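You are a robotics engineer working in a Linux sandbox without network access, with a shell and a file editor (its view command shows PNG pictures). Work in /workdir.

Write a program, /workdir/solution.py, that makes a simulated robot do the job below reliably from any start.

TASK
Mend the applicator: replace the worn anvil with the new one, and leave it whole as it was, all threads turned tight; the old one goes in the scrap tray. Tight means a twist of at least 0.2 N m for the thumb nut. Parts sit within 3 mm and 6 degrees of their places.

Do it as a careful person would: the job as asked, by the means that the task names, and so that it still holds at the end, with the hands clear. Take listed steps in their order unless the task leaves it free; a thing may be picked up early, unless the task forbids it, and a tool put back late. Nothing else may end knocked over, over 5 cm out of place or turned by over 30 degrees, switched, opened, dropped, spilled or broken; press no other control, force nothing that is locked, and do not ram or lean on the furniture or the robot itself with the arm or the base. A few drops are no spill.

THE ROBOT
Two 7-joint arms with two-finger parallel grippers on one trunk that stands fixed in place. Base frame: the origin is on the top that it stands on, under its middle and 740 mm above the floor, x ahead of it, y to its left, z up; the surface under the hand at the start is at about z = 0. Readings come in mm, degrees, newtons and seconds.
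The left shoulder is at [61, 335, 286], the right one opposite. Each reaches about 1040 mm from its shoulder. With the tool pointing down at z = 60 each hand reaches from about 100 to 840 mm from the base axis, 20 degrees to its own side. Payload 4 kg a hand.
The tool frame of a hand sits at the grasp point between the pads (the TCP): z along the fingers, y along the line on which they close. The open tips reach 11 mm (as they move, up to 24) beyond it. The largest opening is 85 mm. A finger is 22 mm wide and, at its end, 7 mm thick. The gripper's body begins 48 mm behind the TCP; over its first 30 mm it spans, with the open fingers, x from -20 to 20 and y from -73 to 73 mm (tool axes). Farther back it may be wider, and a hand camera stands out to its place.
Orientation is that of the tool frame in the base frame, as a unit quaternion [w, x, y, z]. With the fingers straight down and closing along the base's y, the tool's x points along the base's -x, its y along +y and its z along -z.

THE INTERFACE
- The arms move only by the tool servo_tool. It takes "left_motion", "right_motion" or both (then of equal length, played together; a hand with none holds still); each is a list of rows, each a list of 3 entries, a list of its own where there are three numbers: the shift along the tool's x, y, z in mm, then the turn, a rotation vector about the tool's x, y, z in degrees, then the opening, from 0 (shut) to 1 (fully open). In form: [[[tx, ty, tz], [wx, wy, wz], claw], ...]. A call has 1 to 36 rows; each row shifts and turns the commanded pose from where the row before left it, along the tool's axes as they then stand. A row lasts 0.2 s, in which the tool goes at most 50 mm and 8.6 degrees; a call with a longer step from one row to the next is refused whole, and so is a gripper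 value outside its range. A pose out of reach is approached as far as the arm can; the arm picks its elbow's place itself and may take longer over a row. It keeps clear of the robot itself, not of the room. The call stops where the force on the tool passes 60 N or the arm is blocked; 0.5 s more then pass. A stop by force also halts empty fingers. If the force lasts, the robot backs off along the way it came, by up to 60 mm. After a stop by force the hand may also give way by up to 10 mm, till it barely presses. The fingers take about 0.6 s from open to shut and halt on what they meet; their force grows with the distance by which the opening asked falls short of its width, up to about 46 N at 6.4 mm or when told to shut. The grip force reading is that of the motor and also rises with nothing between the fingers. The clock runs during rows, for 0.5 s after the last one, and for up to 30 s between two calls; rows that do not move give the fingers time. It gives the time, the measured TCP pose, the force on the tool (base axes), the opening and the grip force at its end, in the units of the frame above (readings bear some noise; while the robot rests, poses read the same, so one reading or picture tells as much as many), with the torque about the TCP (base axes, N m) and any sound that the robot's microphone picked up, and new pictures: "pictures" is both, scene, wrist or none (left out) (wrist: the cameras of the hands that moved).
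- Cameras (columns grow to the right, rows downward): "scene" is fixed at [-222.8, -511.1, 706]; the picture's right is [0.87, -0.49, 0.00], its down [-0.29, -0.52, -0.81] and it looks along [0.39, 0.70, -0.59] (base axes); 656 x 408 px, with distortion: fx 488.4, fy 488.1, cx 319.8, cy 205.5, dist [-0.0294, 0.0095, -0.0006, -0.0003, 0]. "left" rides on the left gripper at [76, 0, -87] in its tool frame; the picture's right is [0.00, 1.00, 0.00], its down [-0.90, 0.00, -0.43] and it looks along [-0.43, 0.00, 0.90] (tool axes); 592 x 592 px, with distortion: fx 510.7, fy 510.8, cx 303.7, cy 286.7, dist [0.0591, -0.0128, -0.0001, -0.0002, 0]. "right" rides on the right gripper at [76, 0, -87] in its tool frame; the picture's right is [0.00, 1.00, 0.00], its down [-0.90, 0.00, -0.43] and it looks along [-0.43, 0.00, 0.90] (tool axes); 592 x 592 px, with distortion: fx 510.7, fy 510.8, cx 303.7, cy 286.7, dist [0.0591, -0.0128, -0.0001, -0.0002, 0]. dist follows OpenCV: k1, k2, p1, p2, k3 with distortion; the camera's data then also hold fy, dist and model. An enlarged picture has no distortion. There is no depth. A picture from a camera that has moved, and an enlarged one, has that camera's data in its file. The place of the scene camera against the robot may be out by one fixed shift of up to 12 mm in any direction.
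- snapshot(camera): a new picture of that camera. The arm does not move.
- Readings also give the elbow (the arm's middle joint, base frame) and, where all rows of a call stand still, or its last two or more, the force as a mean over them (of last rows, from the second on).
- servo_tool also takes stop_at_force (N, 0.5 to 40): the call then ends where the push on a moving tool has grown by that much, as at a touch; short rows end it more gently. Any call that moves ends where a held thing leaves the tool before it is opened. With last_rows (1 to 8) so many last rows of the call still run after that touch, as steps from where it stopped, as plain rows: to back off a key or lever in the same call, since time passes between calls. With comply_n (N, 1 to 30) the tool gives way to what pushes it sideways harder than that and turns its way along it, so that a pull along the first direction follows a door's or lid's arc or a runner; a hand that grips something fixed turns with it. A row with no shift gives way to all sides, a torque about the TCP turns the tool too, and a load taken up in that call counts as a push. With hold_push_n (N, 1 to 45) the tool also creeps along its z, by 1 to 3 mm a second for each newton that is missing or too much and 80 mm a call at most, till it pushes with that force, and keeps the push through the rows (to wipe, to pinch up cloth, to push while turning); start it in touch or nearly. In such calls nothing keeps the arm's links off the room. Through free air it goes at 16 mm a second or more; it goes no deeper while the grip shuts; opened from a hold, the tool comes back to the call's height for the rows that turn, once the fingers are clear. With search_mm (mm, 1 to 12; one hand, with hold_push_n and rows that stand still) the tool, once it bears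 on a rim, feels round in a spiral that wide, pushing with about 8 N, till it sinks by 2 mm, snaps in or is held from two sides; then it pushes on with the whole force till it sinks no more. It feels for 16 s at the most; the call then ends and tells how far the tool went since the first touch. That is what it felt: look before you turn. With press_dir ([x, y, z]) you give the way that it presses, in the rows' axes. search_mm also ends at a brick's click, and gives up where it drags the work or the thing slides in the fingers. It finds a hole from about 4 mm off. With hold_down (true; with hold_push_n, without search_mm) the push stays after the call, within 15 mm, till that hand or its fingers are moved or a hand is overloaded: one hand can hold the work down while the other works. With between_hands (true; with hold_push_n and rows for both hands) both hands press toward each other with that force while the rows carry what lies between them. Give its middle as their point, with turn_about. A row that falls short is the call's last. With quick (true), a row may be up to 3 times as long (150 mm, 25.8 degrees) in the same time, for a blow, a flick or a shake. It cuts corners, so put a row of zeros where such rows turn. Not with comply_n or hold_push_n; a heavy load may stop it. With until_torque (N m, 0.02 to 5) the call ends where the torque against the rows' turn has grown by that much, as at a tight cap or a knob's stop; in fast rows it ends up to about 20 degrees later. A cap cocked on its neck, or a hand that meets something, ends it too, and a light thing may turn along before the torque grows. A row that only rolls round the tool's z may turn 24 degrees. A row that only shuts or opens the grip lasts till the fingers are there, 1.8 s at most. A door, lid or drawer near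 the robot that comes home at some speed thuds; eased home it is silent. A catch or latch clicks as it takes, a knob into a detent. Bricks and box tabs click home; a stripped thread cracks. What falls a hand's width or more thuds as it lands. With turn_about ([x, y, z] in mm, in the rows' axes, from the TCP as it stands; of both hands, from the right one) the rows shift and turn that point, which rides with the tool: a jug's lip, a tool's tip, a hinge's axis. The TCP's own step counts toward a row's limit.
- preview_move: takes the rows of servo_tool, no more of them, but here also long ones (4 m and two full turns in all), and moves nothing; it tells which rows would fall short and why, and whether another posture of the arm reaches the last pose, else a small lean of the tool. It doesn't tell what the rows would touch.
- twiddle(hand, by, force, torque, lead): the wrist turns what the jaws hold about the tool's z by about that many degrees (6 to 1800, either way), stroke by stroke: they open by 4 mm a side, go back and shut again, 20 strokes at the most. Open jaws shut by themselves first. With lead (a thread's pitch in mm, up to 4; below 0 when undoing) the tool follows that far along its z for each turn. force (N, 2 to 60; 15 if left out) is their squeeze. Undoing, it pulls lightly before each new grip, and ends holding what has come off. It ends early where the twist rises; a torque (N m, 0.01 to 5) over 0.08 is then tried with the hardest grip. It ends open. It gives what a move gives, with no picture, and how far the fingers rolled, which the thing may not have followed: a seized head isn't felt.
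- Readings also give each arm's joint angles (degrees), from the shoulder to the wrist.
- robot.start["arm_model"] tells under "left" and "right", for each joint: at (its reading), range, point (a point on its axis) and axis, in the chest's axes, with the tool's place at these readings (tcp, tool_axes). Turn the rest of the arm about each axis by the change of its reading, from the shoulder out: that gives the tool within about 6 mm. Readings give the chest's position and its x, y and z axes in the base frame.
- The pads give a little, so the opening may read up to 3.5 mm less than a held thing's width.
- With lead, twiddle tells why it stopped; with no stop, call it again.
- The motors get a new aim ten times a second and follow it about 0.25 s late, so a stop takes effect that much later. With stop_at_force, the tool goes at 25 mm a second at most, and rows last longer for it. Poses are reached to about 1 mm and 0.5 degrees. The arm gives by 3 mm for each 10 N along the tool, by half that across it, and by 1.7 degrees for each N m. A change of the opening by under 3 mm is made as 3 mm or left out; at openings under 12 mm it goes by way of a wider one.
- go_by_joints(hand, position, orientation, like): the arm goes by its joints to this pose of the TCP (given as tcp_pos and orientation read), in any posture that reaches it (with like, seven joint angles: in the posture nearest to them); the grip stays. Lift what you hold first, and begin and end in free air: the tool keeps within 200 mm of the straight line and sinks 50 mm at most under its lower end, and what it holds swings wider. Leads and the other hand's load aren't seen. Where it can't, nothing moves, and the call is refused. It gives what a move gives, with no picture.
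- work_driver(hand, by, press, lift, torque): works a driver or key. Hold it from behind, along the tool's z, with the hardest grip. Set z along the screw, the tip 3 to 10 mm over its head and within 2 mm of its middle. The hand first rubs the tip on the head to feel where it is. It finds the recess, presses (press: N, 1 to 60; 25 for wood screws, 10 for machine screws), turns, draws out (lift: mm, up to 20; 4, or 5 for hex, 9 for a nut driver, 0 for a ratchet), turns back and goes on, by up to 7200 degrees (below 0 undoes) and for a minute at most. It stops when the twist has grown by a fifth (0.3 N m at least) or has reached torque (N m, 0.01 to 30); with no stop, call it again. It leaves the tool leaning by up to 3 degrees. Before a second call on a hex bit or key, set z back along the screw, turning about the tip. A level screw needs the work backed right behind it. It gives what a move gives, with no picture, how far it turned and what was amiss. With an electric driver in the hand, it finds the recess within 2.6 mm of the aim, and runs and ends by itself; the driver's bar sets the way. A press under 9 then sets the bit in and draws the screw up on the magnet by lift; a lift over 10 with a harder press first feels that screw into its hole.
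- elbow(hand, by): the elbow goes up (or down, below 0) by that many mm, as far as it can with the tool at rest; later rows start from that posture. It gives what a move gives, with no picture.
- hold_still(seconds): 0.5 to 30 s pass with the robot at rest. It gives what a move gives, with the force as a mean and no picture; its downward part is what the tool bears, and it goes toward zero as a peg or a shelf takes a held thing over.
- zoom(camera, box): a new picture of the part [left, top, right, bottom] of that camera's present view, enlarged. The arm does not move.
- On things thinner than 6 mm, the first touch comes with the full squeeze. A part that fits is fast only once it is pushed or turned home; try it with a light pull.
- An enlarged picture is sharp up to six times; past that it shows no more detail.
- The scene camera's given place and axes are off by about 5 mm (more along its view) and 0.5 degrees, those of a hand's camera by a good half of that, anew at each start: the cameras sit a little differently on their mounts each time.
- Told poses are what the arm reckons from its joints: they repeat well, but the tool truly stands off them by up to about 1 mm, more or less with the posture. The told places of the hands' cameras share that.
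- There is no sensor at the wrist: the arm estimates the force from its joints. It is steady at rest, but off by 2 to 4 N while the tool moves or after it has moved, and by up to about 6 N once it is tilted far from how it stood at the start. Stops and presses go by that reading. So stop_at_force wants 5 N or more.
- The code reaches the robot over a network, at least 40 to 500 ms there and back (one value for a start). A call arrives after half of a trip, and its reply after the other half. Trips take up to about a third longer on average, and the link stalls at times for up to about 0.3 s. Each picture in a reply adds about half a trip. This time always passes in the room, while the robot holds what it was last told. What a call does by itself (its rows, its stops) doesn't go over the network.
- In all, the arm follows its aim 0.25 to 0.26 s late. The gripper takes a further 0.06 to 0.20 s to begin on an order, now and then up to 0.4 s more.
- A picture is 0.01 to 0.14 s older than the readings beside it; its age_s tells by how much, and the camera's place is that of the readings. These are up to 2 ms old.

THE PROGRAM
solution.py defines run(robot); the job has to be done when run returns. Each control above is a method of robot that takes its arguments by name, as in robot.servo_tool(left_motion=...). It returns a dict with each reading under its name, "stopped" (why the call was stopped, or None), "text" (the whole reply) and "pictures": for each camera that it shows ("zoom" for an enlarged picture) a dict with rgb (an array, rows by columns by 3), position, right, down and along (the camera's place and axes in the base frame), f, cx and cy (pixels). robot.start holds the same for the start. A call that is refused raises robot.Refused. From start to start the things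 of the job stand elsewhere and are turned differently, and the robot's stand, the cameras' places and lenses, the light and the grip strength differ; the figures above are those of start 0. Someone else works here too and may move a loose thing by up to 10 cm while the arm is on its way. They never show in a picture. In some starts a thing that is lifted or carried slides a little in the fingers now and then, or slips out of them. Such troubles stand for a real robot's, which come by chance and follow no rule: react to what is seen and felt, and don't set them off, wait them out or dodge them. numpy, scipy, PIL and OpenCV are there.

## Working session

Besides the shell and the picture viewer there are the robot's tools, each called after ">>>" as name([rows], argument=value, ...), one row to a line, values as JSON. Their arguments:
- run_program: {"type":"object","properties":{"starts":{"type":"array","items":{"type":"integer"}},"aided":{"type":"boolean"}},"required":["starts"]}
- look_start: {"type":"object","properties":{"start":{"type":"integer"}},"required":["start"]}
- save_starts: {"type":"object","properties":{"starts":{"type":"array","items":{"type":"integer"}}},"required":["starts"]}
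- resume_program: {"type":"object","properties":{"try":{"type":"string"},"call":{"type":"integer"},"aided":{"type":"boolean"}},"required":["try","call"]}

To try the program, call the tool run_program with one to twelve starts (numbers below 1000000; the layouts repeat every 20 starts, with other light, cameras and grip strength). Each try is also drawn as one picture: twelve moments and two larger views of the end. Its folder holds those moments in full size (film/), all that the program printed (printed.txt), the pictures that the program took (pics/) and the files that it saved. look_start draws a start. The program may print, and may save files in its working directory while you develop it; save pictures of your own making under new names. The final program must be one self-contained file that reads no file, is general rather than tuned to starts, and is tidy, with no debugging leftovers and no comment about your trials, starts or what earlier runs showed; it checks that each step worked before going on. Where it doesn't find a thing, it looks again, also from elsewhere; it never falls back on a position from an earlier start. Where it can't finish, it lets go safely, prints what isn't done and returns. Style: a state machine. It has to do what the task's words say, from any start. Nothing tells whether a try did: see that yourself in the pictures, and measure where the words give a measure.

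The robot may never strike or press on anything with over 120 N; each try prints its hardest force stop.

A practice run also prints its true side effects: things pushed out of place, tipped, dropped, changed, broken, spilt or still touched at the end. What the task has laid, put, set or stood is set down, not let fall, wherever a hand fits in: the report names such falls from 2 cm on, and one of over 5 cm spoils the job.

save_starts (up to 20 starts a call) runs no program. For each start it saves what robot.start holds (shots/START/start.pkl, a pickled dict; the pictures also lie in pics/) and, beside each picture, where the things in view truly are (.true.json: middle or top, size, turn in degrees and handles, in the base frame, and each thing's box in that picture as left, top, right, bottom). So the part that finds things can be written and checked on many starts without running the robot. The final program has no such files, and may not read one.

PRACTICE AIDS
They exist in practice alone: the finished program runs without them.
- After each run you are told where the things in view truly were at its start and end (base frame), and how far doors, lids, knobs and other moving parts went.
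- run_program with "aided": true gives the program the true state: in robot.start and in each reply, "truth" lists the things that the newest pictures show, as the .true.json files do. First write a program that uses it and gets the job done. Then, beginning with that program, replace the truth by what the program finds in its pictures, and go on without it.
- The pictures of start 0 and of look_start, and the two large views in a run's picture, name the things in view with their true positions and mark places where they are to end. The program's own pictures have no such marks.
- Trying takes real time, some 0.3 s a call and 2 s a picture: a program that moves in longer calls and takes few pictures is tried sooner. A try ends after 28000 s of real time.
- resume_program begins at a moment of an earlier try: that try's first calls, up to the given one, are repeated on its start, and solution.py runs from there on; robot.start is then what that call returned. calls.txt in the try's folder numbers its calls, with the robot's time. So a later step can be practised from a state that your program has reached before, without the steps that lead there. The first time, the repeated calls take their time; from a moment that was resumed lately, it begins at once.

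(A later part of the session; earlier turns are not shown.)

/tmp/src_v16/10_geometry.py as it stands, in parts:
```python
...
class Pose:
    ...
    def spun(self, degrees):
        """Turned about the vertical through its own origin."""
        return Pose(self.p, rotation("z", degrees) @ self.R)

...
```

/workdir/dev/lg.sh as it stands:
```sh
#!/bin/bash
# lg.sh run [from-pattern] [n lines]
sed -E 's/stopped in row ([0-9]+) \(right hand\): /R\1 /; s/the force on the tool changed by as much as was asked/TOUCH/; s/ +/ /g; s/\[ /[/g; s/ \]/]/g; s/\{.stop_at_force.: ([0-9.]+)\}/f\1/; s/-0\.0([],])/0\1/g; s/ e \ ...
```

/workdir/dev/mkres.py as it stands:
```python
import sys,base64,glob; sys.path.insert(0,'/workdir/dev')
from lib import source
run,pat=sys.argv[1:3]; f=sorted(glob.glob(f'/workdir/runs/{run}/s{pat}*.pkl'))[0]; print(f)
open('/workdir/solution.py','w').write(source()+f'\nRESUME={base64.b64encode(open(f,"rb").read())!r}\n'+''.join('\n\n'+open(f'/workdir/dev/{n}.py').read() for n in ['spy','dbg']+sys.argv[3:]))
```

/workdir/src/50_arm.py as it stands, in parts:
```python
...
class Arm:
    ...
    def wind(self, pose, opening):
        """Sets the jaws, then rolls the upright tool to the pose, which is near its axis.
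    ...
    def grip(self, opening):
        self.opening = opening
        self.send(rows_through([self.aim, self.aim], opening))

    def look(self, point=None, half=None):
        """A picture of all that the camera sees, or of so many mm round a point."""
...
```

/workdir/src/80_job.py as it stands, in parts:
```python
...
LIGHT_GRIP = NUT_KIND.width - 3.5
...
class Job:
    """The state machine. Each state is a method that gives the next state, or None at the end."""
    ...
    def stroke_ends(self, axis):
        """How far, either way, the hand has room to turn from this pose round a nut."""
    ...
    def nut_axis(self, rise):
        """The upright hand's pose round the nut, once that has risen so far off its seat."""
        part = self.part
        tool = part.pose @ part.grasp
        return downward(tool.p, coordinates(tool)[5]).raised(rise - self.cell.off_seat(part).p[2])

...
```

```bash
cd /workdir && python dev/sm.py 020; W=150 dev/lg.sh 020_start42 "== screw_on" 120
```

```text
start40 r>b nn>b fn>b g>b k>b wa>t na>s k>s g>s fn>s fn>s nn>s nn>s r>s | tight strokes [2, 2] nut yaw ['75.0', '47.0', '28.0', '0.0'] ins ['guide:2'] elbow -387 [] 3039s
start42 r>b nn>b fn>b g>b k>b wa>t na>s k>s g>s fn>s fn>s nn>s nn>s r>s | tight strokes [2, 2] nut yaw ['76.0', '49.0', '22.0', '-4.0'] ins [] elbow -351 [] 2588s
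start43 r>b nn>b fn>b g>b k>b wa>t !carry@243 S !plan@268 S !plan@284 S !plan@301 S !plan@317 S !plan@333 S !plan@348 S !plan@366 S !plan@381 S !plan@399 S !plan@415 S !plan@432 S !plan@448 S !plan@464 S !plan@480 S !plan@496 S !plan@511 S !plan@528 S !plan@544 S !plan@560 S !plan@576 | tight strokes [] nut yaw [] ins [] elbow -346 ['heard: thud'] 2881s
start45 r>b nn>b fn>b g>b k>b wa>t na>s k>s !take@274 S k>s g>s fn>s fn>s nn>s nn>s r>s | tight strokes [2, 2] nut yaw ['78.0', '50.0', '23.0', '-3.0'] ins [] elbow -349 [] 2688s
start46 r>b nn>b fn>b g>b k>b wa>t na>b na>s na>s na>s k>s g>s fn>s fn>s !release@552 S fn>b !lift@574 S fn>b !lift@597 S fn>b !lift@621 S fn>b !lift@644 S fn>b !lift@668 S fn>b !lift@691 S fn>b !lift@715 S fn>b !lift@738 S fn>b !lift@762 S fn>b !lift@785 S fn>b !lift@809 S fn>b !lift@832 S fn>b !lift@856 S fn>b !lift@879 S fn>b !lift@903 S fn>b !lift@926 S fn>b !lift@950 S fn>b !lift@973 S fn>b !lift@997 S fn>b !lift@1020 | tight strokes [2] nut yaw ['13.0', '-16.0'] ins ['new anvil:3', 'keeper:12'] elbow -360 [] 4339s
start47 r>b nn>b fn>b g>b k>b wa>t na>s k>s g>s !lift@332 S g>b g>s fn>s fn>s nn>s nn>s r>s | tight strokes [2, 2] nut yaw ['6.0', '-22.0', '65.0', '38.0'] ins [] elbow -299 [] 2954s
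start50 r>b nn>b fn>b g>b k>b wa>t na>s k>s g>s fn>s fn>s nn>s nn>s r>s | tight strokes [2, 2] nut yaw ['13.0', '-16.0', '26.0', '-2.0'] ins ['keeper:3'] elbow -316 [] 3009s
start53 r>b nn>b fn>b g>b k>b wa>t na>s k>s g>s fn>s fn>s nn>s nn>s r>s | tight strokes [2, 2] nut yaw ['16.0', '-12.0', '24.0', '-2.0'] ins ['guide:3', 'near nut:2', 'ram:3'] elbow -329 [] 2796s
start54 r>b nn>b fn>b g>b k>b wa>t na>s !release@268 S na>s !lift@290 !recover@293 S na>s k>s g>s fn>s fn>s nn>s nn>s r>s | tight strokes [2, 2] nut yaw ['63.0', '35.0', '23.0', '-4.0'] ins ['new anvil:2'] elbow -353 [] 3101s
start56 r>b nn>b fn>b g>b k>b wa>t na>b na>s k>s g>s fn>s fn>s nn>s nn>s r>s | tight strokes [2, 2] nut yaw ['23.0', '-5.0', '26.0', '-1.0'] ins ['guide:2'] elbow -343 [] 2585s
start57 r>b nn>b fn>b g>b k>b wa>t na>s k>s g>s fn>s fn>s nn>s nn>s r>s | tight strokes [2, 2] nut yaw ['16.0', '-12.0', '22.0', '-5.0'] ins [] elbow -358 [] 2879s
start59 r>b nn>b fn>b g>b !carry@197 S g>b k>b wa>t na>s na>s k>s g>s !carry@355 S g>s fn>s !lift@405 S fn>b fn>s fn>s nn>s nn>s r>s | tight strokes [2, 2] nut yaw ['84.0', '7.0', '-22.0', '26.0', '-2.0'] ins ['new anvil:2', 'keeper:2', 'guide:2'] elbow -350 ['heard: thud'] 3207s
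== screw_on far nut -> seat (call 340, real 1444)
 TRUE [168.0, 254.0, 76.0] 76.0 0 mine [168.5 252.4 77.]
 #342 preview right hand would fall short: row 3 (row 3: the arm would meet the other arm; short by 115.0 mm and 0.0 degrees; another posture of the a
 #344 t560 servo6 [168. 253.9 98.9 -0.1 0.1 -102.3] F [-0.2 1. 0.4] Tz 0.32 w 32.8 0.0 j [85 49 11 70 -10 62 5] 
 #345 t563 servo12 [168.8 253.1 98.9 0.1 0.1 -222.6] F [2.5 -2.2 0.2] Tz 0.29 w 26.0 18.8 j [98 53 39 71 -33 67 -100] 
 #346 t567 servo12 [168.4 253.9 98.6 0.4 -0.1 -102.] F [0.1 0.2 0.2] Tz 0.22 w 33.2 0.0 j [84 49 10 70 -8 61 4] 
 #347 t571 servo12 [167.9 253.7 97.4 0.1 0.1 -222.5] F [0.6 2.6 -0.1] Tz 0.36 w 25.6 19.3 j [98 53 39 71 -34 67 -100] 
 #348 t575 servo12 [167.9 253.9 98.5 0.2 0.1 -102.6] F [1.1 -0.1 0.7] Tz 0.15 w 32.8 0.1 j [84 49 10 70 -9 61 4] 
 #349 t578 servo12 [168.3 252.8 98.4 0.4 0.1 -222.7] F [2.7 -0.2 0.] Tz 0.34 w 25.6 18.9 j [98 53 39 72 -34 66 -100] 
 #350 t581 servo12 [168. 253.6 98.4 0.3 0.2 -102.1] F [0.9 0.4 0.1] Tz 0.22 w 32.8 0.0 j [85 49 11 70 -10 61 5] 
 #351 t584 servo12 [168.4 253. 97. 0.1 -0.1 -222.7] F [3.2 -0.6 0.4] Tz 0.33 w 26.0 20.1 j [98 53 39 71 -33 66 -100] 
 #352 t588 servo12 [167.9 253.1 97.2 0.3 -0. -102.2] F [0.4 0.2 -0.4] Tz 0.15 w 33.2 0.1 j [85 49 11 71 -10 61 5] 
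 #353 t591 servo12 [168.3 253. 97.1 0.1 -0. -222.6] F [-0.5 0.2 0.8] Tz 0.17 w 25.6 19.2 j [98 53 40 71 -34 67 -100] 
 #354 t594 servo12 [168.3 253.5 96.9 0. -0. -102.1] F [-0.7 -0.2 0.9] Tz 0.37 w 32.8 0.0 j [84 49 10 70 -9 61 4] 
 #355 t597 servo12 [168.4 252.9 96.5 0.1 -0. -222.6] F [2.1 -1.7 1.1] Tz 0.26 w 25.6 19.2 j [98 53 39 71 -34 66 -100] 
 #356 t601 servo12 [168.2 253.4 96.8 0. -0. -102.5] F [0.8 1.6 -0.1] Tz 0.09 w 32.8 0.0 j [85 49 11 70 -10 61 5] 
 #357 t604 servo12 [168.5 252.8 96.5 0.3 0. -222.6] F [2.4 -0.3 0.4] Tz 0.18 w 26.0 19.5 j [98 53 40 72 -34 66 -100] 
 #358 t607 servo12 [168.3 253.9 96.6 0.2 0.1 -102.3] F [0.7 1.1 -0.4] Tz 0.08 w 33.2 0.2 j [84 49 10 70 -9 61 4] 
 #359 t610 servo12 [168.4 252.9 96.1 0.2 -0.2 -222.7] F [2.4 -1.1 0.9] Tz 0.32 w 25.6 19.3 j [98 53 39 71 -34 66 -100] 
 #360 t614 servo12 [168.1 253.9 95.6 0.2 0.1 -102.] F [-0.5 0.5 -0.7] Tz 0.31 w 32.8 0.0 j [85 49 11 70 -10 61 5] 
 #361 t617 servo12 [168.7 252.6 95.3 0.3 0. -222.9] F [1.5 -1.9 -0.6] Tz 0.28 w 25.6 19.3 j [98 53 40 72 -34 66 -100] 
 #362 t620 servo12 [168.6 253.8 95.5 0.2 0.1 -102.3] F [-0.1 1.9 -0.7] Tz 0.33 w 32.8 0.0 j [85 50 11 70 -10 61 5] 
 #363 t624 servo12 [168.8 252.9 95.4 0.2 -0.2 -222.7] F [3. -1.2 1.1] Tz 0.20 w 26.0 19.5 j [98 53 40 72 -34 66 -100] 
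 #364 t627 servo12 [168. 254.2 95.3 0.1 0.1 -102.3] F [-0.1 1.2 -1.1] Tz 0.19 w 33.2 0.1 j [85 50 11 70 -10 61 5] 
 #365 t630 servo12 [168.4 252.7 94.8 0.1 -0. -222.8] F [3.2 -0.7 0.9] Tz 0.25 w 25.6 19.4 j [98 54 40 71 -34 66 -100] 
 #366 t633 servo12 [168. 253.8 94.6 0.3 -0. -102.3] F [0.7 1.4 0.6] Tz 0.29 w 32.8 0.1 j [85 49 11 71 -10 60 5] 
 #367 t636 servo12 [168.4 252.8 94.7 0.4 0.1 -222.7] F [2.4 -1.4 1.2] Tz 0.33 w 25.6 19.6 j [99 54 40 72 -35 66 -99] 
 #368 t640 servo12 [168.3 254. 94.9 0.3 0.1 -102.] F [0.4 1.3 2.1] Tz 0.19 w 32.8 0.1 j [85 49 11 71 -10 60 5] 
 #369 t643 servo12 [167.9 253.6 93.2 0.3 0.2 -222.5] F [0.8 2.2 -2.9] Tz 0.41 w 26.0 18.9 j [98 54 40 72 -35 66 -99] 
 #370 t647 servo12 [168.5 253.3 94.8 0.3 0.1 -102.5] F [0.7 0.5 0.4] Tz 0.28 w 33.2 0.0 j [85 49 12 71 -11 60 5] 
 #371 t650 servo12 [168.6 252.9 94.6 -0. -0.1 -222.6] F [2.2 -1.3 2.4] Tz 0.16 w 25.6 19.1 j [99 54 40 71 -35 67 -99] 
 #372 t654 servo12 [167.6 252.7 93. 0.1 0.1 -102.3] F [0.3 -0.4 0.2] Tz 0.35 w 32.8 0.1 j [85 50 11 71 -10 60 5] 
 #373 t657 servo12 [168.5 252.8 93.1 0.2 -0.1 -222.7] F [2.5 -0.4 0.8] Tz 0.32 w 25.6 19.4 j [99 54 40 72 -35 66 -99] 
 #374 t661 servo12 [168.2 253.6 92.9 0.2 -0. -102.3] F [0.3 0.2 0.5] Tz 0.21 w 32.8 0.0 j [85 50 11 71 -10 60 5] 
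 #375 t664 servo12 [168.5 253.1 92.5 0.1 -0.1 -222.9] F [1. -0.2 0.7] Tz 0.28 w 26.0 19.0 j [99 54 41 71 -35 67 -99] 
 #376 t667 servo12 [168.3 253.8 92.5 0.4 0. -102.3] F [-0.7 0.3 0.2] Tz 0.08 w 33.2 0.1 j [85 50 11 71 -10 60 5] 
 #377 t671 servo12 [168.4 252.7 91.9 0.3 -0.1 -222.5] F [3.3 -1.6 0.9] Tz 0.19 w 25.6 19.2 j [99 54 40 72 -35 66 -99] 
 #378 t674 servo12 [168. 253.7 92. 0.1 0.1 -102.3] F [0.6 -1.2 0.9] Tz 0.26 w 32.8 0.0 j [85 50 12 71 -11 61 6] 
 #379 t677 servo12 [168.3 253.2 91.6 0.3 0. -222.3] F [2.5 -0.7 -0.2] Tz 0.51 w 25.6 20.0 j [99 54 41 72 -36 66 -98] 
 #380 t680 servo12 [167.4 253.1 91.6 0. 0.2 -102.2] F [0.4 0.8 0.2] Tz 0.34 w 32.8 0.1 j [85 50 12 71 -10 60 5] 
 #381 t684 servo12 [167.9 253.2 91.9 0.3 0. -222.1] F [-0.5 0.8 0.8] Tz 0.24 w 25.6 18.3 j [99 54 40 72 -35 66 -99] 
 #382 t687 servo12 [168.1 253.9 91.2 0.2 0.1 -102.1] F [0.4 0.3 0.1] Tz 0.30 w 32.8 0.1 j [86 50 12 71 -11 60 6] 
 #383 t690 servo12 [167.7 253.7 91.5 0.2 -0.1 -222.2] F [0.2 0.3 1.1] Tz 0.48 w 25.6 16.1 j [99 54 41 72 -36 67 -98] 
 #384 t693 servo12 [168.1 254. 91.1 0. -0. -102.1] F [-0.6 0. -0.1] Tz 0.32 w 32.8 0.1 j [85 50 12 70 -11 61 6] 
 #385 t697 servo12 [168.4 253.1 91.4 0.2 0.2 -222.3] F [2. -1. 1.1] Tz 0.65 w 25.6 16.4 j [99 54 41 72 -35 66 -99] 
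 #386 t700 servo12 [168.1 253.7 91.5 0. 0.2 -102.3] F [-0.8 0.6 -1.] Tz 0.28 w 32.8 0.0 j [86 50 13 70 -11 61 6] 
 #387 t703 servo12 [168. 253.3 91.4 0.3 0. -222.5] F [0.4 -0.7 1.] Tz 0.36 w 25.6 16.5 j [99 54 41 72 -36 67 -98] 
 #388 t707 servo12 [167.4 253.1 90.5 0.2 -0. -102.3] F [0.5 0.8 0.9] Tz 0.29 w 32.8 0.0 j [86 50 13 71 -12 60 6] 
 #389 t710 servo12 [168.2 253.2 91.7 0. 0.1 -222.3] F [1.2 0.2 1.9] Tz 0.48 w 25.6 16.7 j [98 54 40 71 -35 67 -99] 
== tighten far nut -> seat (call 389, real 1929)
 TRUE [168.0, 254.0, 76.0] 76.0 0 mine [168.5 252.4 77.]
 #391 preview right hand would fall short: row 4 (row 4: the arm would meet the other arm; short by 108.0 mm and 0.0 degrees; another posture of the a
 #393 t712 servo3 [167.6 253.3 91.2 0. 0.1 -222.5] F [-0.3 0.4 -0.1] Tz 0.25 w 32.8 0.0 j [99 54 40 72 -35 66 -99] 
 #394 t713 servo3 [168.2 253.2 91.6 0. 0.1 -214.6] F [1.5 0.2 0.6] Tz 0.28 w 32.8 0.0 j [98 54 39 71 -34 66 -92] 
 #395 t714 servo3 [167.9 253.6 91.1 -0.1 0.1 -206.3] F [0.4 -0.4 1.5] Tz 0.21 w 32.8 0.0 j [97 54 37 71 -32 66 -84] 
 #396 t715 servo3 [167.9 253.5 91.1 0.2 0.1 -198.5] F [-0.5 0.7 -0.5] Tz 0.29 w 32.8 0.1 j [96 53 35 72 -31 65 -78] 
 #397 t716 servo3 [167.5 253.1 90.7 0.1 0.1 -190.4] F [0.7 -0.1 0.1] Tz 0.16 w 32.8 0.0 j [96 52 33 72 -29 64 -71] 
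 #398 t718 servo3 [167.3 253.1 91.2 0.1 0.1 -182.3] F [0.1 -0.3 0.4] Tz 0.18 w 32.8 0.1 j [95 52 31 71 -27 64 -64] 
 #399 t719 servo2 [167.6 254.1 91.1 -0. 0.1 -174.2] F [-0.8 0.6 0.] Tz 0.39 w 32.8 0.0 j [94 52 29 71 -26 64 -57] 
 #400 t720 servo1 [167.5 253.3 91. -0.1 0.2 -174.3] F [-0.4 -2.2 1.8] Tz 0.29 w 25.6 40.6 j [94 52 29 71 -26 64 -57] 
 #401 t721 servo2 [167.7 253.3 91.1 0.1 0. -179.9] F [0. 0.8 0.8] Tz 0.53 w 25.6 40.7 j [95 52 32 71 -28 64 -61] 
 #402 t722 servo2 [167.5 253.3 91.1 0. -0. -186.] F [0.7 1.7 0.1] Tz 0.69 w 25.6 40.6 j [96 52 33 71 -28 64 -66] 
 #403 t723 servo2 [167.7 253.4 91.1 -0. -0.1 -191.8] F [0.4 -0.1 0.2] Tz 0.46 w 26.0 40.9 j [96 53 34 71 -30 65 -72] 
 #404 t724 servo2 [167.4 253.5 91. 0.2 0.3 -197.9] F [0.7 1.7 0.8] Tz 0.41 w 26.0 41.1 j [96 53 35 71 -31 65 -77] 
 #405 t725 servo2 [167.3 253.6 91. 0.2 0.2 -203.8] F [0.2 1.1 1.2] Tz 0.45 w 25.6 40.6 j [97 53 36 71 -32 65 -82] 
 #406 t726 servo2 [167.9 253.4 91. 0.2 0.2 -209.7] F [0. 1.8 1.6] Tz 0.39 w 25.6 40.5 j [97 53 38 72 -33 66 -88] 
 #407 t727 servo2 [167.8 253.5 91. 0.1 0.2 -215.7] F [0. 0.6 0.1] Tz 0.51 w 26.0 40.9 j [98 54 39 72 -34 66 -93] 
 #408 t728 servo2 [167.9 253.5 91. 0.2 0.2 -221.9] F [0.4 0.3 0.5] Tz 0.37 w 26.0 41.0 j [99 54 41 72 -36 67 -98] 
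 #409 t729 servo1 [167.9 253.5 91. 0.2 0.2 -222.5] F [-0.3 0.7 0.5] Tz 0.06 w 32.8 0.1 j [99 54 41 72 -36 67 -98] 
 #410 t730 servo3 [167.9 253.4 91.4 0.2 0.2 -214.4] F [0.4 0.7 0.3] Tz 0.19 w 32.8 0.0 j [98 54 39 71 -34 66 -92] 
 #411 t731 servo3 [167.9 253.8 91.4 0.1 0.2 -206.2] F [-0.2 0.4 -0.1] Tz 0.24 w 32.8 0.0 j [97 54 37 71 -32 66 -84] 
 #412 t732 servo2 [168.1 253.5 91.5 0.2 0.1 -198.2] F [-0.7 -0.7 -0.4] Tz 0.15 w 32.8 0.0 j [96 53 35 72 -31 65 -77] 
 #413 t734 servo3 [167.8 253.3 90.6 0.1 0.1 -190.4] F [0.2 0.9 0.5] Tz 0.16 w 32.8 0.1 j [96 52 33 71 -29 64 -71] 
 #414 t734 servo2 [167.8 253.9 91.1 0. 0.2 -182.6] F [0.9 0. 0.6] Tz 0.15 w 32.8 0.0 j [95 52 31 71 -27 64 -64] 
 #415 t736 servo2 [167.9 253.4 90.9 -0. 0.2 -174.4] F [1.2 0.2 0.9] Tz 0.30 w 32.8 0.1 j [94 52 30 71 -26 64 -57] 
 #416 t736 servo1 [168. 253.3 90.9 -0.1 0.2 -174.4] F [1.5 -1.4 0.8] Tz 0.32 w 26.0 40.5 j [94 52 30 71 -26 64 -57] 
 #417 t738 servo2 [168. 253.3 90.9 0.1 0. -179.9] F [1. 0.1 0.5] Tz 0.51 w 25.6 40.9 j [94 52 31 71 -27 64 -62] 
 #418 t738 servo2 [168.1 253.3 91. 0.1 -0. -185.8] F [-0.8 1.5 2.9] Tz 0.29 w 25.6 40.8 j [95 52 32 71 -28 64 -67] 
 #419 t740 servo2 [167.5 253.5 91. 0.1 -0. -191.7] F [-1. 0.5 0.8] Tz 0.70 w 25.6 40.5 j [96 52 34 71 -29 64 -72] 
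 #420 t740 servo2 [168. 253.4 91. 0. -0. -197.9] F [0.4 -0.2 1.] Tz 0.73 w 26.0 41.0 j [97 53 36 71 -31 65 -77] 
 #421 t742 servo2 [167.6 253.6 91. 0.1 0.1 -204.1] F [-2.7 0.7 1.7] Tz 0.39 w 25.6 41.1 j [97 53 37 71 -32 65 -82] 
 #422 t743 servo2 [168.6 253.2 91. 0.2 0.2 -209.7] F [-1.7 1.2 0.1] Tz 0.56 w 25.6 40.5 j [98 54 38 72 -33 66 -87] 
 #423 t745 servo2 [169.3 252.7 91.1 -0.1 0.1 -215.9] F [1.4 -3.7 0.8] Tz 0.50 w 26.0 41.2 j [98 54 39 71 -34 66 -93] 
 #424 t746 servo2 [168.1 253.3 90.6 -0.1 0.1 -222.1] F [1.2 -2.6 0.8] Tz 0.51 w 26.0 40.2 j [99 54 41 71 -35 67 -98] 
 #425 t748 servo1 [168.4 253.6 91. -0.1 0.1 -222.6] F [0.1 0.8 0.] Tz 0.26 w 32.8 0.0 j [99 54 41 71 -35 67 -99] 
== release far nut -> seat (call 425, real 2039)
 TRUE [168.0, 254.0, 76.0] 76.0 0 mine [168.5 252.4 77.]
 #426 t749 servo1 [168.3 253.6 91.1 -0.1 0.1 -222.6] F [0.1 0.7 0.1] Tz 0.25 w 32.8 0.0 j [99 54 41 71 -35 67 -99] 
 #427 t750 servo4 [168.2 253.4 136.1 0. 0.1 -222.6] F [-0.3 0.3 0.8] Tz 0.23 w 32.8 0.0 j [99 51 42 68 -33 72 -101] 
 #428 zoom [129, 122, 488, 481]
 fit ? sup 0.49 moved [0.05, -0.1, 0.64] [-0.08, -0.06, -0.01] -> [190. 197.6 0.3] yaw -0.10 tilt [-0.1 0.2]
 fit NUT sup 0.63 moved [0.02, -0.34, 0.44] [-0.01, 0.03, 0.09] -> [168.5 251.8 58.5] yaw -0.17 tilt [-0. 0.1]
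 agree 0.95
 fit NUT sup 0.64 moved [0.21, -0.6, 0.96] [-0.49, 0.24, 0.43] -> [168.6 251.5 59.1] yaw 0.16 tilt [0.2 0.6]
== choose far nut -> seat (call 428, real 2044)
 TRUE [168.0, 254.0, 68.0] 49.0 0 mine [168.5 251.9 69.2]
== plan near nut -> seat (call 428, real 2044)
 TRUE [346.0, -223.0, 11.0] 27.0 0 mine [345.6 -224.6 11.4]
== approach near nut -> seat (call 430, real 2045)
 TRUE [346.0, -223.0, 11.0] 27.0 0 mine [345.6 -224.6 11.4]
 #432 t755 servo17 [346.7 -222.4 76.2 0.3 0.3 -149.9] F [-0.8 0.1 0.4] Tz 0.36 w 32.8 0.0 j [27 24 9 131 -9 26 20] 
 #433 zoom [226, 219, 392, 385]
 fit NUT sup 0.76 moved [0.2, 0, 0.38] [0, 0.0, 0.98] -> [345.8 -224.6 1.1] yaw 0.85 tilt [0. 0.]
 agree 0.98
== take near nut -> seat (call 433, real 2053)
 TRUE [346.0, -223.0, 11.0] 27.0 0 mine [345.8 -224.6 11.8]
 #434 t757 servo3 [345.9 -224. 61.1 0.1 -0.2 -149.4] F [1.1 0.9 -0.1] Tz 0.49 w 32.8 0.1 j [26 26 8 132 -10 22 20] 
 #435 t759 servo6 f12 [345.9 -223.7 33.3 0.1 -0.2 -149.4] F [0.1 0.5 0.3] Tz 0.43 w 32.8 0.1 j [24 31 6 133 -11 16 22] 
== lift near nut -> seat (call 435, real 2058)
 TRUE [346.0, -223.0, 11.0] 27.0 0 mine [345.8 -224.6 11.8]
 #436 t760 servo1 [345.9 -223.7 33.5 0.1 -0.2 -149.4] F [0.2 0.3 0.8] Tz 0.42 w 26.0 41.1 j [24 31 6 133 -11 16 22] 
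 #437 t762 servo9 f15 [346.1 -223.6 78.2 0.1 -0.2 -149.4] F [0.3 -0.7 1.7] Tz 0.15 w 26.0 40.5 j [27 24 9 131 -8 26 19] 
 #438 zoom [202, 272, 418, 488]
 fit NUT sup 0.86 moved [-0.72, 0.09, 0.11] [0.01, -0.3, 0.01] -> [345.7 -224.8 45.2] yaw 0.60 tilt [0.1 0.1]
 fit NUT sup 0.87 moved [-0.94, 0.09, 0.32] [0.01, -0.65, 0.1] -> [345.5 -225. 45.] yaw 0.51 tilt [0.4 0.3]
== carry near nut -> seat (call 438, real 2068)
 TRUE [346.0, -224.0, 55.0] 27.0 0 mine [345.7 -224.8 55.9]
 #441 t766 servo15 [166.5 144.5 120.6 -0.2 -0.3 -149.9] F [-0.3 1.4 0.7] Tz 0.31 w 25.6 40.6 j [79 35 2 94 -1 51 -46] 
== insert near nut -> seat (call 441, real 2078)
 TRUE [346.0, -224.0, 55.0] 27.0 0 mine [345.7 -224.8 55.9]
```

```bash
cd /workdir && cat > dev/x_tight.py <<'EOF'
def experiment(job):
    arm, cell, part = job.arm, job.cell, job.part
    axis = job.nut_axis(0)
    def truth():
        cell.look(arm.aim.p, 30)
        t = min((t for t in job.robot.truth if t['name'] == 'thumb nut'), key=lambda t: np.linalg.norm(np.array(t['centre'][:2]) - axis.p[:2]))
        return (t['yaw'] + 270) % 360 - 180, t['centre'][2]
    def stroke(a, b, grip, label):
        arm.wind(axis.spun(a), 33); arm.wind(axis.spun(b), grip); tz = [arm.reading['right_wrist_torque'][2]]; f = arm.reading['right_finger_force']
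        for _ in range(3): tz.append(job.robot.hold_still(seconds=1)['right_wrist_torque'][2])
        arm.grip(33); t0 = [job.robot.hold_still(seconds=1)['right_wrist_torque'][2] for _ in range(3)]
        print(label, a, b, 'grip', f, 'Tz', tz, 'open', t0, 'nut', truth())
    back, forth = job.stroke_ends(axis); print(back, forth, 'after run-down', truth())
    stroke(forth, back, LIGHT_GRIP, 'light tighten')
    stroke(forth, forth - 48, 0, 'hard tighten')
    stroke(forth, back, 0, 'hard tighten long')
    stroke(back, back + 40, LIGHT_GRIP, 'light undo')
    stroke(back, back + 60, 0, 'hard undo')
    stroke(forth, back, LIGHT_GRIP, 'light tighten')
    stroke(forth, back, 0, 'hard tighten long')
Job.tighten = experiment
EOF
python dev/mkres.py 020_start42 0389_tighten x_tight; cat runs/020_start42/printed.txt; sed -n 385,392p runs/020_start42/calls.txt | cut -c1-150
```

```text
/workdir/runs/020_start42/s0389_tighten.pkl
Done: the new anvil is in, both nuts are tight and the worn anvil is in the scrap tray.
385 696.6 s servo_tool
386 700.0 s servo_tool
387 703.4 s servo_tool
388 706.8 s servo_tool
389 710.0 s servo_tool
390 710.1 s preview_move
391 710.2 s preview_move
392 710.3 s preview_move
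```

>>> resume_program(try="020_start42", call=389, aided=true)

```text
start 42: the program ran to its end; ended at 823 s after 74 calls; force stops 0; side effects: none; picture: runs/021_start42/film.png
truly, at the start (base frame, mm): new anvil middle [45.0, 119.0, 22.0], turned 90.0 degrees; anvil keeper middle [168.0, 200.0, 45.0], turned -90.0 degrees; terminal guide middle [168.0, 200.0, 54.0], turned -90.0 degrees; applicator ram middle [197.0, 200.0, 92.0], turned -90.0 degrees; thumb nut middle [168.0, 254.0, 68.0], turned -90.0 degrees; thumb nut middle [168.0, 146.0, 68.0], turned -90.0 degrees; worn anvil middle [168.0, 200.0, 50.0], turned -90.0 degrees; scrap tray top [170.0, -120.0, 6.0], turned -90.0 degrees; leaflet middle [457.0, 202.0, 133.0], turned -81.0 degrees; scrap tray middle [170.0, -120.0, 20.0], turned -90.0 degrees; applicator frame middle [190.0, 200.0, 53.0], turned -90.0 degrees
truly, at the end (base frame, mm): new anvil middle [168.0, 200.0, 50.0], turned 90.0 degrees; anvil keeper middle [168.0, 200.0, 45.0], turned -90.0 degrees; terminal guide middle [168.0, 201.0, 54.0], turned -90.0 degrees; applicator ram middle [376.0, -162.0, 32.0], turned -120.0 degrees; thumb nut middle [168.0, 254.0, 68.0], turned -43.0 degrees; thumb nut middle [346.0, -223.0, 11.0], turned -63.0 degrees; applicator frame middle [190.0, 200.0, 53.0], turned -90.0 degrees; leaflet middle [457.0, 202.0, 133.0], turned -81.0 degrees; scrap tray middle [170.0, -120.0, 20.0], turned -90.0 degrees
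-72 48 after run-down (63.0, 68.0)
light tighten 48 -72 grip 16.6 Tz [0.57, 0.43, 0.44, 0.4] open [0.36, 0.35, 0.35] nut (63.0, 68.0)
hard tighten 48 0 grip 41.0 Tz [0.55, 0.21, 0.17, 0.46] open [0.21, 0.21, 0.2] nut (49.0, 68.0)
hard tighten long 48 -72 grip 40.6 Tz [0.53, 0.37, 0.24, 0.33] open [0.22, 0.21, 0.22] nut (47.0, 68.0)
light undo -72 -32 grip 19.2 Tz [0.0, 0.28, 0.11, 0.21] open [0.28, 0.25, 0.27] nut (48.0, 68.0)
hard undo -72 -12 grip 41.0 Tz [0.3, 0.31, 0.31, 0.31] open [0.25, 0.28, 0.26] nut (92.0, 69.0)
light tighten 48 -72 grip 18.9 Tz [0.61, 0.5, 0.46, 0.41] open [0.37, 0.35, 0.35] nut (64.0, 68.0)
hard tighten long 48 -72 grip 40.8 Tz [0.75, 0.4, 0.49, 0.4] open [0.3, 0.31, 0.29] nut (47.0, 68.0)
```

```bash
cd /workdir && W=170 dev/lg.sh 020_start46 "== release far nut -> seat" 75
```

```text
== release far nut -> seat (call 451, real 1856)
 TRUE [118.0, 205.0, 86.0] 13.0 0 mine [118.1 204. 85.9]
 #452 t704 servo1 [118.6 204.1 99. -0.2 -0.8 -150.3] F [-1. -1.7 1.7] Tz 0.18 w 33.3 0.1 j [91 43 11 84 -9 54 -48] 
 #453 t706 servo4 [117.5 204.3 141.5 -0.2 -0.8 -150.3] F [-0.9 -0.9 0.1] Tz -0.08 w 33.3 0.1 j [91 40 12 82 -8 60 -48] 
 #454 zoom [117, 107, 495, 486]
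 fit ? sup 0.34 moved [0.11, -1.53, -1.15] [0.07, 0.04, 0.29] -> [140. 149. -1.] yaw -0.10 tilt [0. -0.1]
 fit NUT sup 0.48 moved [0.65, -0.6, 0.01] [0.01, -0.01, -0.11] -> [117.9 203.2 64.6] yaw -0.20 tilt [0. -0.1]
 agree 1.00
 fit NUT sup 0.48 moved [1.16, -0.61, 0.03] [-0.02, -2.83, -0.55] -> [119. 203.2 64.6] yaw -0.64 tilt [-2.8 -0.1]
== choose far nut -> seat (call 454, real 1865)
 TRUE [118.0, 204.0, 76.0] 13.0 0 mine [117.9 203.2 75.4]
== plan far nut -> seat (call 454, real 1865)
 TRUE [118.0, 204.0, 76.0] 13.0 0 mine [117.9 203.2 75.4]
== approach far nut -> seat (call 456, real 1867)
 TRUE [118.0, 204.0, 76.0] 13.0 0 mine [117.9 203.2 75.4]
 #458 t709 servo5 [118.3 203.7 143.2 0.3 -0.2 -150.8] F [-2.9 -1.7 1.5] Tz -0.08 w 33.3 0.0 j [90 39 11 82 -8 59 -48] 
 #459 zoom [119, 103, 493, 478]
 fit ? sup 0.29 moved [0.2, -1.08, -1.16] [0.03, 0.03, 0.79] -> [140.1 149.4 -1.] yaw 0.40 tilt [0. -0.1]
 fit NUT sup 0.43 moved [0.7, -1.13, 0.03] [0.02, 0.01, -0.03] -> [117.4 203.3 65.] yaw 0.29 tilt [0. -0.1]
 agree 1.00
 fit NUT sup 0.34 moved [0.84, -0.75, 1.11] [0.78, 1.57, -0.13] -> [117.3 203.8 66.1] yaw 0.19 tilt [1.5 -0.8]
== take far nut -> seat (call 459, real 1871)
 TRUE [118.0, 204.0, 76.0] 13.0 0 mine [117.4 203.2 75.9]
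 #460 t711 servo3 [118.1 203.9 126.6 -0.1 0.2 -150.8] F [-0.4 -1.9 2.6] Tz -0.05 w 33.3 0.2 j [90 40 11 83 -9 58 -48] 
 #461 t713 servo6 f12 [117.5 203.8 98.5 -0.1 0.2 -150.8] F [-2.5 0.3 2.2] Tz 0.10 w 33.3 0.1 j [90 43 10 84 -9 54 -47] 
== screw_on far nut -> seat (call 461, real 1877)
 TRUE [118.0, 204.0, 76.0] 13.0 0 mine [117.4 203.2 75.9]
 #464 t715 servo5 [117.4 204.3 98.6 -0.1 -0.1 -114.7] F [-1.5 0.6 -0.5] Tz 0.11 w 33.3 0.0 j [84 43 1 84 0 54 -18] 
 #465 t718 servo10 [118.4 204.7 98.3 0. -0. -211.1] F [0.6 0.9 1.6] Tz -0.07 w 25.5 19.0 j [99 44 26 85 -22 56 -98] 
 #466 t721 servo10 [117.1 204.5 98.6 -0.2 0. -114.4] F [-2.3 -0.6 1.7] Tz 0.11 w 32.8 0.0 j [84 43 1 84 -1 54 -17] 
 #467 t724 servo10 [118.3 204.3 98.7 -0.1 0. -210.7] F [0.3 0.6 1.2] Tz 0.02 w 25.5 19.3 j [99 44 27 84 -22 56 -97] 
 #468 t726 servo10 [117.8 204.7 98. -0.2 -0.1 -114.7] F [-0.9 -0.8 0.5] Tz 0.07 w 32.8 0.1 j [84 43 0 84 0 54 -18] 
 #469 t729 servo10 [118.1 204.6 97.8 -0.3 -0.2 -210.7] F [1.6 1.6 1.3] Tz -0.08 w 26.0 20.1 j [98 44 26 84 -21 56 -98] 
 #470 t732 servo10 [117.6 204.3 97.9 -0. -0.2 -114.7] F [0.1 -2.2 0.8] Tz 0.13 w 32.8 0.0 j [84 43 1 84 -1 54 -18] 
 #471 t735 servo10 [118.5 204.3 97.8 0. -0. -210.7] F [1.8 -0.5 1.7] Tz 0.09 w 26.0 19.5 j [99 44 26 85 -22 56 -97] 
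 #472 t738 servo10 [117.7 203.6 97.2 -0.1 0.1 -114.3] F [-1.7 -2. 1.6] Tz -0.04 w 32.8 0.1 j [84 43 1 84 -1 53 -17] 
 #473 t741 servo10 [118.2 204.7 97.5 -0.1 -0.2 -210.9] F [-0.1 0.1 -0.1] Tz 0.14 w 25.5 19.2 j [99 44 27 85 -22 56 -97] 
 #474 t744 servo10 [117.9 203.6 97.5 -0.3 -0.2 -114.4] F [-1. -0.2 2.] Tz 0.11 w 32.8 0.1 j [84 43 1 84 0 54 -18] 
 #475 t747 servo10 [118.1 204.6 97.3 -0. -0.1 -210.9] F [2.6 2. 0.5] Tz 0.06 w 25.5 16.4 j [99 44 26 85 -22 56 -98] 
 #476 t750 servo10 [117. 204.1 97. -0.1 -0.1 -114.5] F [-0.6 0.3 1.2] Tz 0.01 w 33.3 0.1 j [84 43 1 84 -1 53 -18] 
 #477 t752 servo10 [118. 204.7 96.7 -0.2 0.1 -210.9] F [1.6 1.8 0.6] Tz 0.05 w 26.0 19.7 j [99 45 27 84 -23 56 -97] 
 #478 t756 servo10 [117.6 204.7 96.9 -0.1 0.1 -114.5] F [-1.4 0.7 0.9] Tz 0.01 w 33.3 0.0 j [84 43 0 84 0 53 -18] 
 #479 t758 servo10 [118.8 204.2 96.7 -0.2 0.1 -210.6] F [1.6 0.2 1.4] Tz -0.01 w 26.0 19.3 j [98 44 26 84 -22 56 -97] 
 #480 t761 servo10 [117.6 204. 96.6 -0.2 0. -114.2] F [-2. -0.7 0.7] Tz -0.04 w 32.8 0.2 j [84 43 1 84 -1 53 -17] 
 #481 t764 servo10 [118.2 204.7 96.7 -0.1 0. -211.] F [0.8 2.1 1.] Tz 0.01 w 25.5 18.9 j [99 45 27 85 -22 56 -97] 
 #482 t767 servo10 [117.8 204.5 96.2 -0.2 0.1 -114.5] F [-0.6 0.8 1.7] Tz 0.03 w 32.8 0.0 j [84 43 0 84 0 53 -18] 
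 #483 t770 servo10 [118. 204.7 95.7 -0. 0.3 -210.9] F [1.4 2.1 1.8] Tz 0.03 w 26.0 19.9 j [98 45 26 84 -22 56 -98] 
 #484 t773 servo10 [117.9 204.3 96.2 -0.1 0.1 -114.2] F [-1. -0.3 1.6] Tz 0.08 w 32.8 0.1 j [84 43 1 84 -1 53 -17] 
 #485 t776 servo10 [118.5 204.3 95.9 -0. -0.1 -210.4] F [0.3 -0.6 0.5] Tz -0.06 w 26.0 19.5 j [99 45 27 85 -22 56 -97] 
 #486 t778 servo10 [117.2 203.8 94.9 -0.2 0.1 -114.4] F [0. 0.6 1.1] Tz 0.00 w 32.8 0.0 j [85 43 2 84 -2 53 -17] 
 #487 t782 servo10 [118.2 204.4 95.4 0.1 0.2 -210.7] F [1.1 0.2 1.7] Tz 0.16 w 25.5 19.2 j [98 44 26 85 -22 56 -97] 
 #488 t784 servo10 [117.4 203.6 95.2 -0.1 0.1 -114.5] F [-2. -0.8 0.8] Tz -0.01 w 32.8 0.1 j [84 43 1 84 -1 53 -18] 
 #489 t787 servo10 [118.8 204.4 95.5 -0.1 0. -210.5] F [2.1 -0.8 3.8] Tz 0.13 w 25.5 16.2 j [99 45 26 85 -22 56 -97] 
 #490 t790 servo10 [117.4 203.9 94.6 -0.3 0.1 -114.7] F [-0.3 -0.9 2.] Tz -0.01 w 32.8 0.1 j [85 43 2 84 -1 53 -17] 
 #491 t793 servo10 [117.9 204.9 94.3 -0.2 -0.2 -210.9] F [0.5 1.6 0.9] Tz -0.06 w 26.0 16.1 j [99 45 27 85 -23 56 -97] 
 #492 t796 servo10 [117.3 203.8 94.2 -0.1 -0.2 -114.3] F [-0.8 0.5 1.9] Tz 0.00 w 33.3 0.0 j [84 43 1 84 0 53 -18] 
 #493 t799 servo10 [118.2 204.8 94.1 -0.2 -0.2 -210.9] F [0.9 1.6 2.] Tz 0.00 w 26.0 19.7 j [99 45 26 85 -22 56 -97] 
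 #494 t802 servo10 [118. 204.5 94.3 -0.3 -0. -114.5] F [-0.8 -0.8 2.2] Tz 0.05 w 33.3 0.0 j [84 43 1 84 -1 53 -18] 
 #495 t805 servo10 [118.8 204.3 93.9 -0.1 0. -210.7] F [1.8 -0.7 0.5] Tz 0.05 w 25.5 18.7 j [99 45 26 85 -22 56 -97] 
 #496 t808 servo10 [117.2 204.2 94.1 -0.1 -0.1 -114.5] F [-0.2 -0.5 1.6] Tz 0.17 w 32.8 0.1 j [85 43 2 84 -2 53 -17] 
 #497 t811 servo10 [118.3 204.7 94. -0.2 0.1 -210.9] F [1.4 1.6 1.7] Tz 0.05 w 25.5 19.5 j [99 45 27 85 -23 56 -97] 
 #498 t814 servo10 [118. 203.7 93.3 -0.2 -0.3 -114.7] F [-0.3 -0.3 1.] Tz 0.10 w 32.8 0.1 j [84 43 1 84 0 53 -18] 
 #499 t817 servo10 [118.1 204.6 93.2 -0.1 0. -211.] F [0.5 1.1 1.] Tz 0.11 w 26.0 19.6 j [99 45 26 85 -22 56 -97] 
 #500 t820 servo10 [117.7 204.2 93.2 -0.3 -0.2 -114.2] F [-1.9 0.7 0.9] Tz 0.11 w 32.8 0.1 j [84 43 1 84 -1 53 -18] 
 #501 t823 servo10 [118.5 204.4 93.4 -0.1 0. -210.6] F [1.3 -1.2 2.8] Tz 0.13 w 26.0 19.6 j [99 45 26 85 -22 56 -97] 
 #502 t826 servo10 [117.3 203.8 92.5 -0.2 0. -114.3] F [-0.8 0.2 0.8] Tz 0.10 w 32.8 0.1 j [85 43 2 84 -2 53 -17] 
 #503 t829 servo10 [117.9 204.8 93.4 0. -0. -210.9] F [-0.2 2. 0.6] Tz 0.02 w 25.5 19.7 j [99 45 26 85 -22 56 -97] 
 #504 t832 servo10 [118.6 204. 92.5 -0.3 -0. -114.7] F [-1.1 -1. 1.1] Tz 0.00 w 32.8 0.1 j [84 43 1 84 -1 53 -17] 
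 #505 t834 servo10 [118.6 204.4 92.5 0. -0. -210.9] F [2.2 -1.2 1.2] Tz 0.09 w 26.0 16.7 j [99 45 27 85 -23 56 -97] 
 #506 t837 servo10 [117.8 204.1 91.8 -0.3 -0. -114.4] F [-2.3 -1.1 1.2] Tz -0.01 w 33.3 0.1 j [85 43 2 84 -1 53 -17] 
 #507 t840 servo10 [118. 204.7 92.3 -0.2 -0.3 -210.9] F [1. 1.2 2.3] Tz -0.03 w 26.0 19.6 j [99 45 27 85 -23 56 -97] 
 #508 t843 servo10 [117.5 204.4 92.4 -0.2 -0.1 -114.5] F [-2.1 -1.2 1.8] Tz 0.08 w 33.3 0.1 j [85 43 2 84 -2 53 -17] 
 #509 t846 servo10 [117.8 204.9 92.6 -0.1 -0.2 -210.6] F [-0.7 0.5 1.8] Tz 0.30 w 25.5 19.1 j [100 45 28 85 -23 56 -96] 
 #510 t849 servo10 [118.1 203.6 92. -0.2 0. -114.4] F [-1.4 0.1 1.8] Tz 0.20 w 32.8 0.0 j [84 43 1 84 -1 53 -17] 
 #511 t852 servo10 [117.9 204.7 92.6 0.1 0.2 -210.5] F [-1.6 3.4 1.8] Tz 0.19 w 25.5 20.0 j [98 45 26 85 -22 56 -97] 
```

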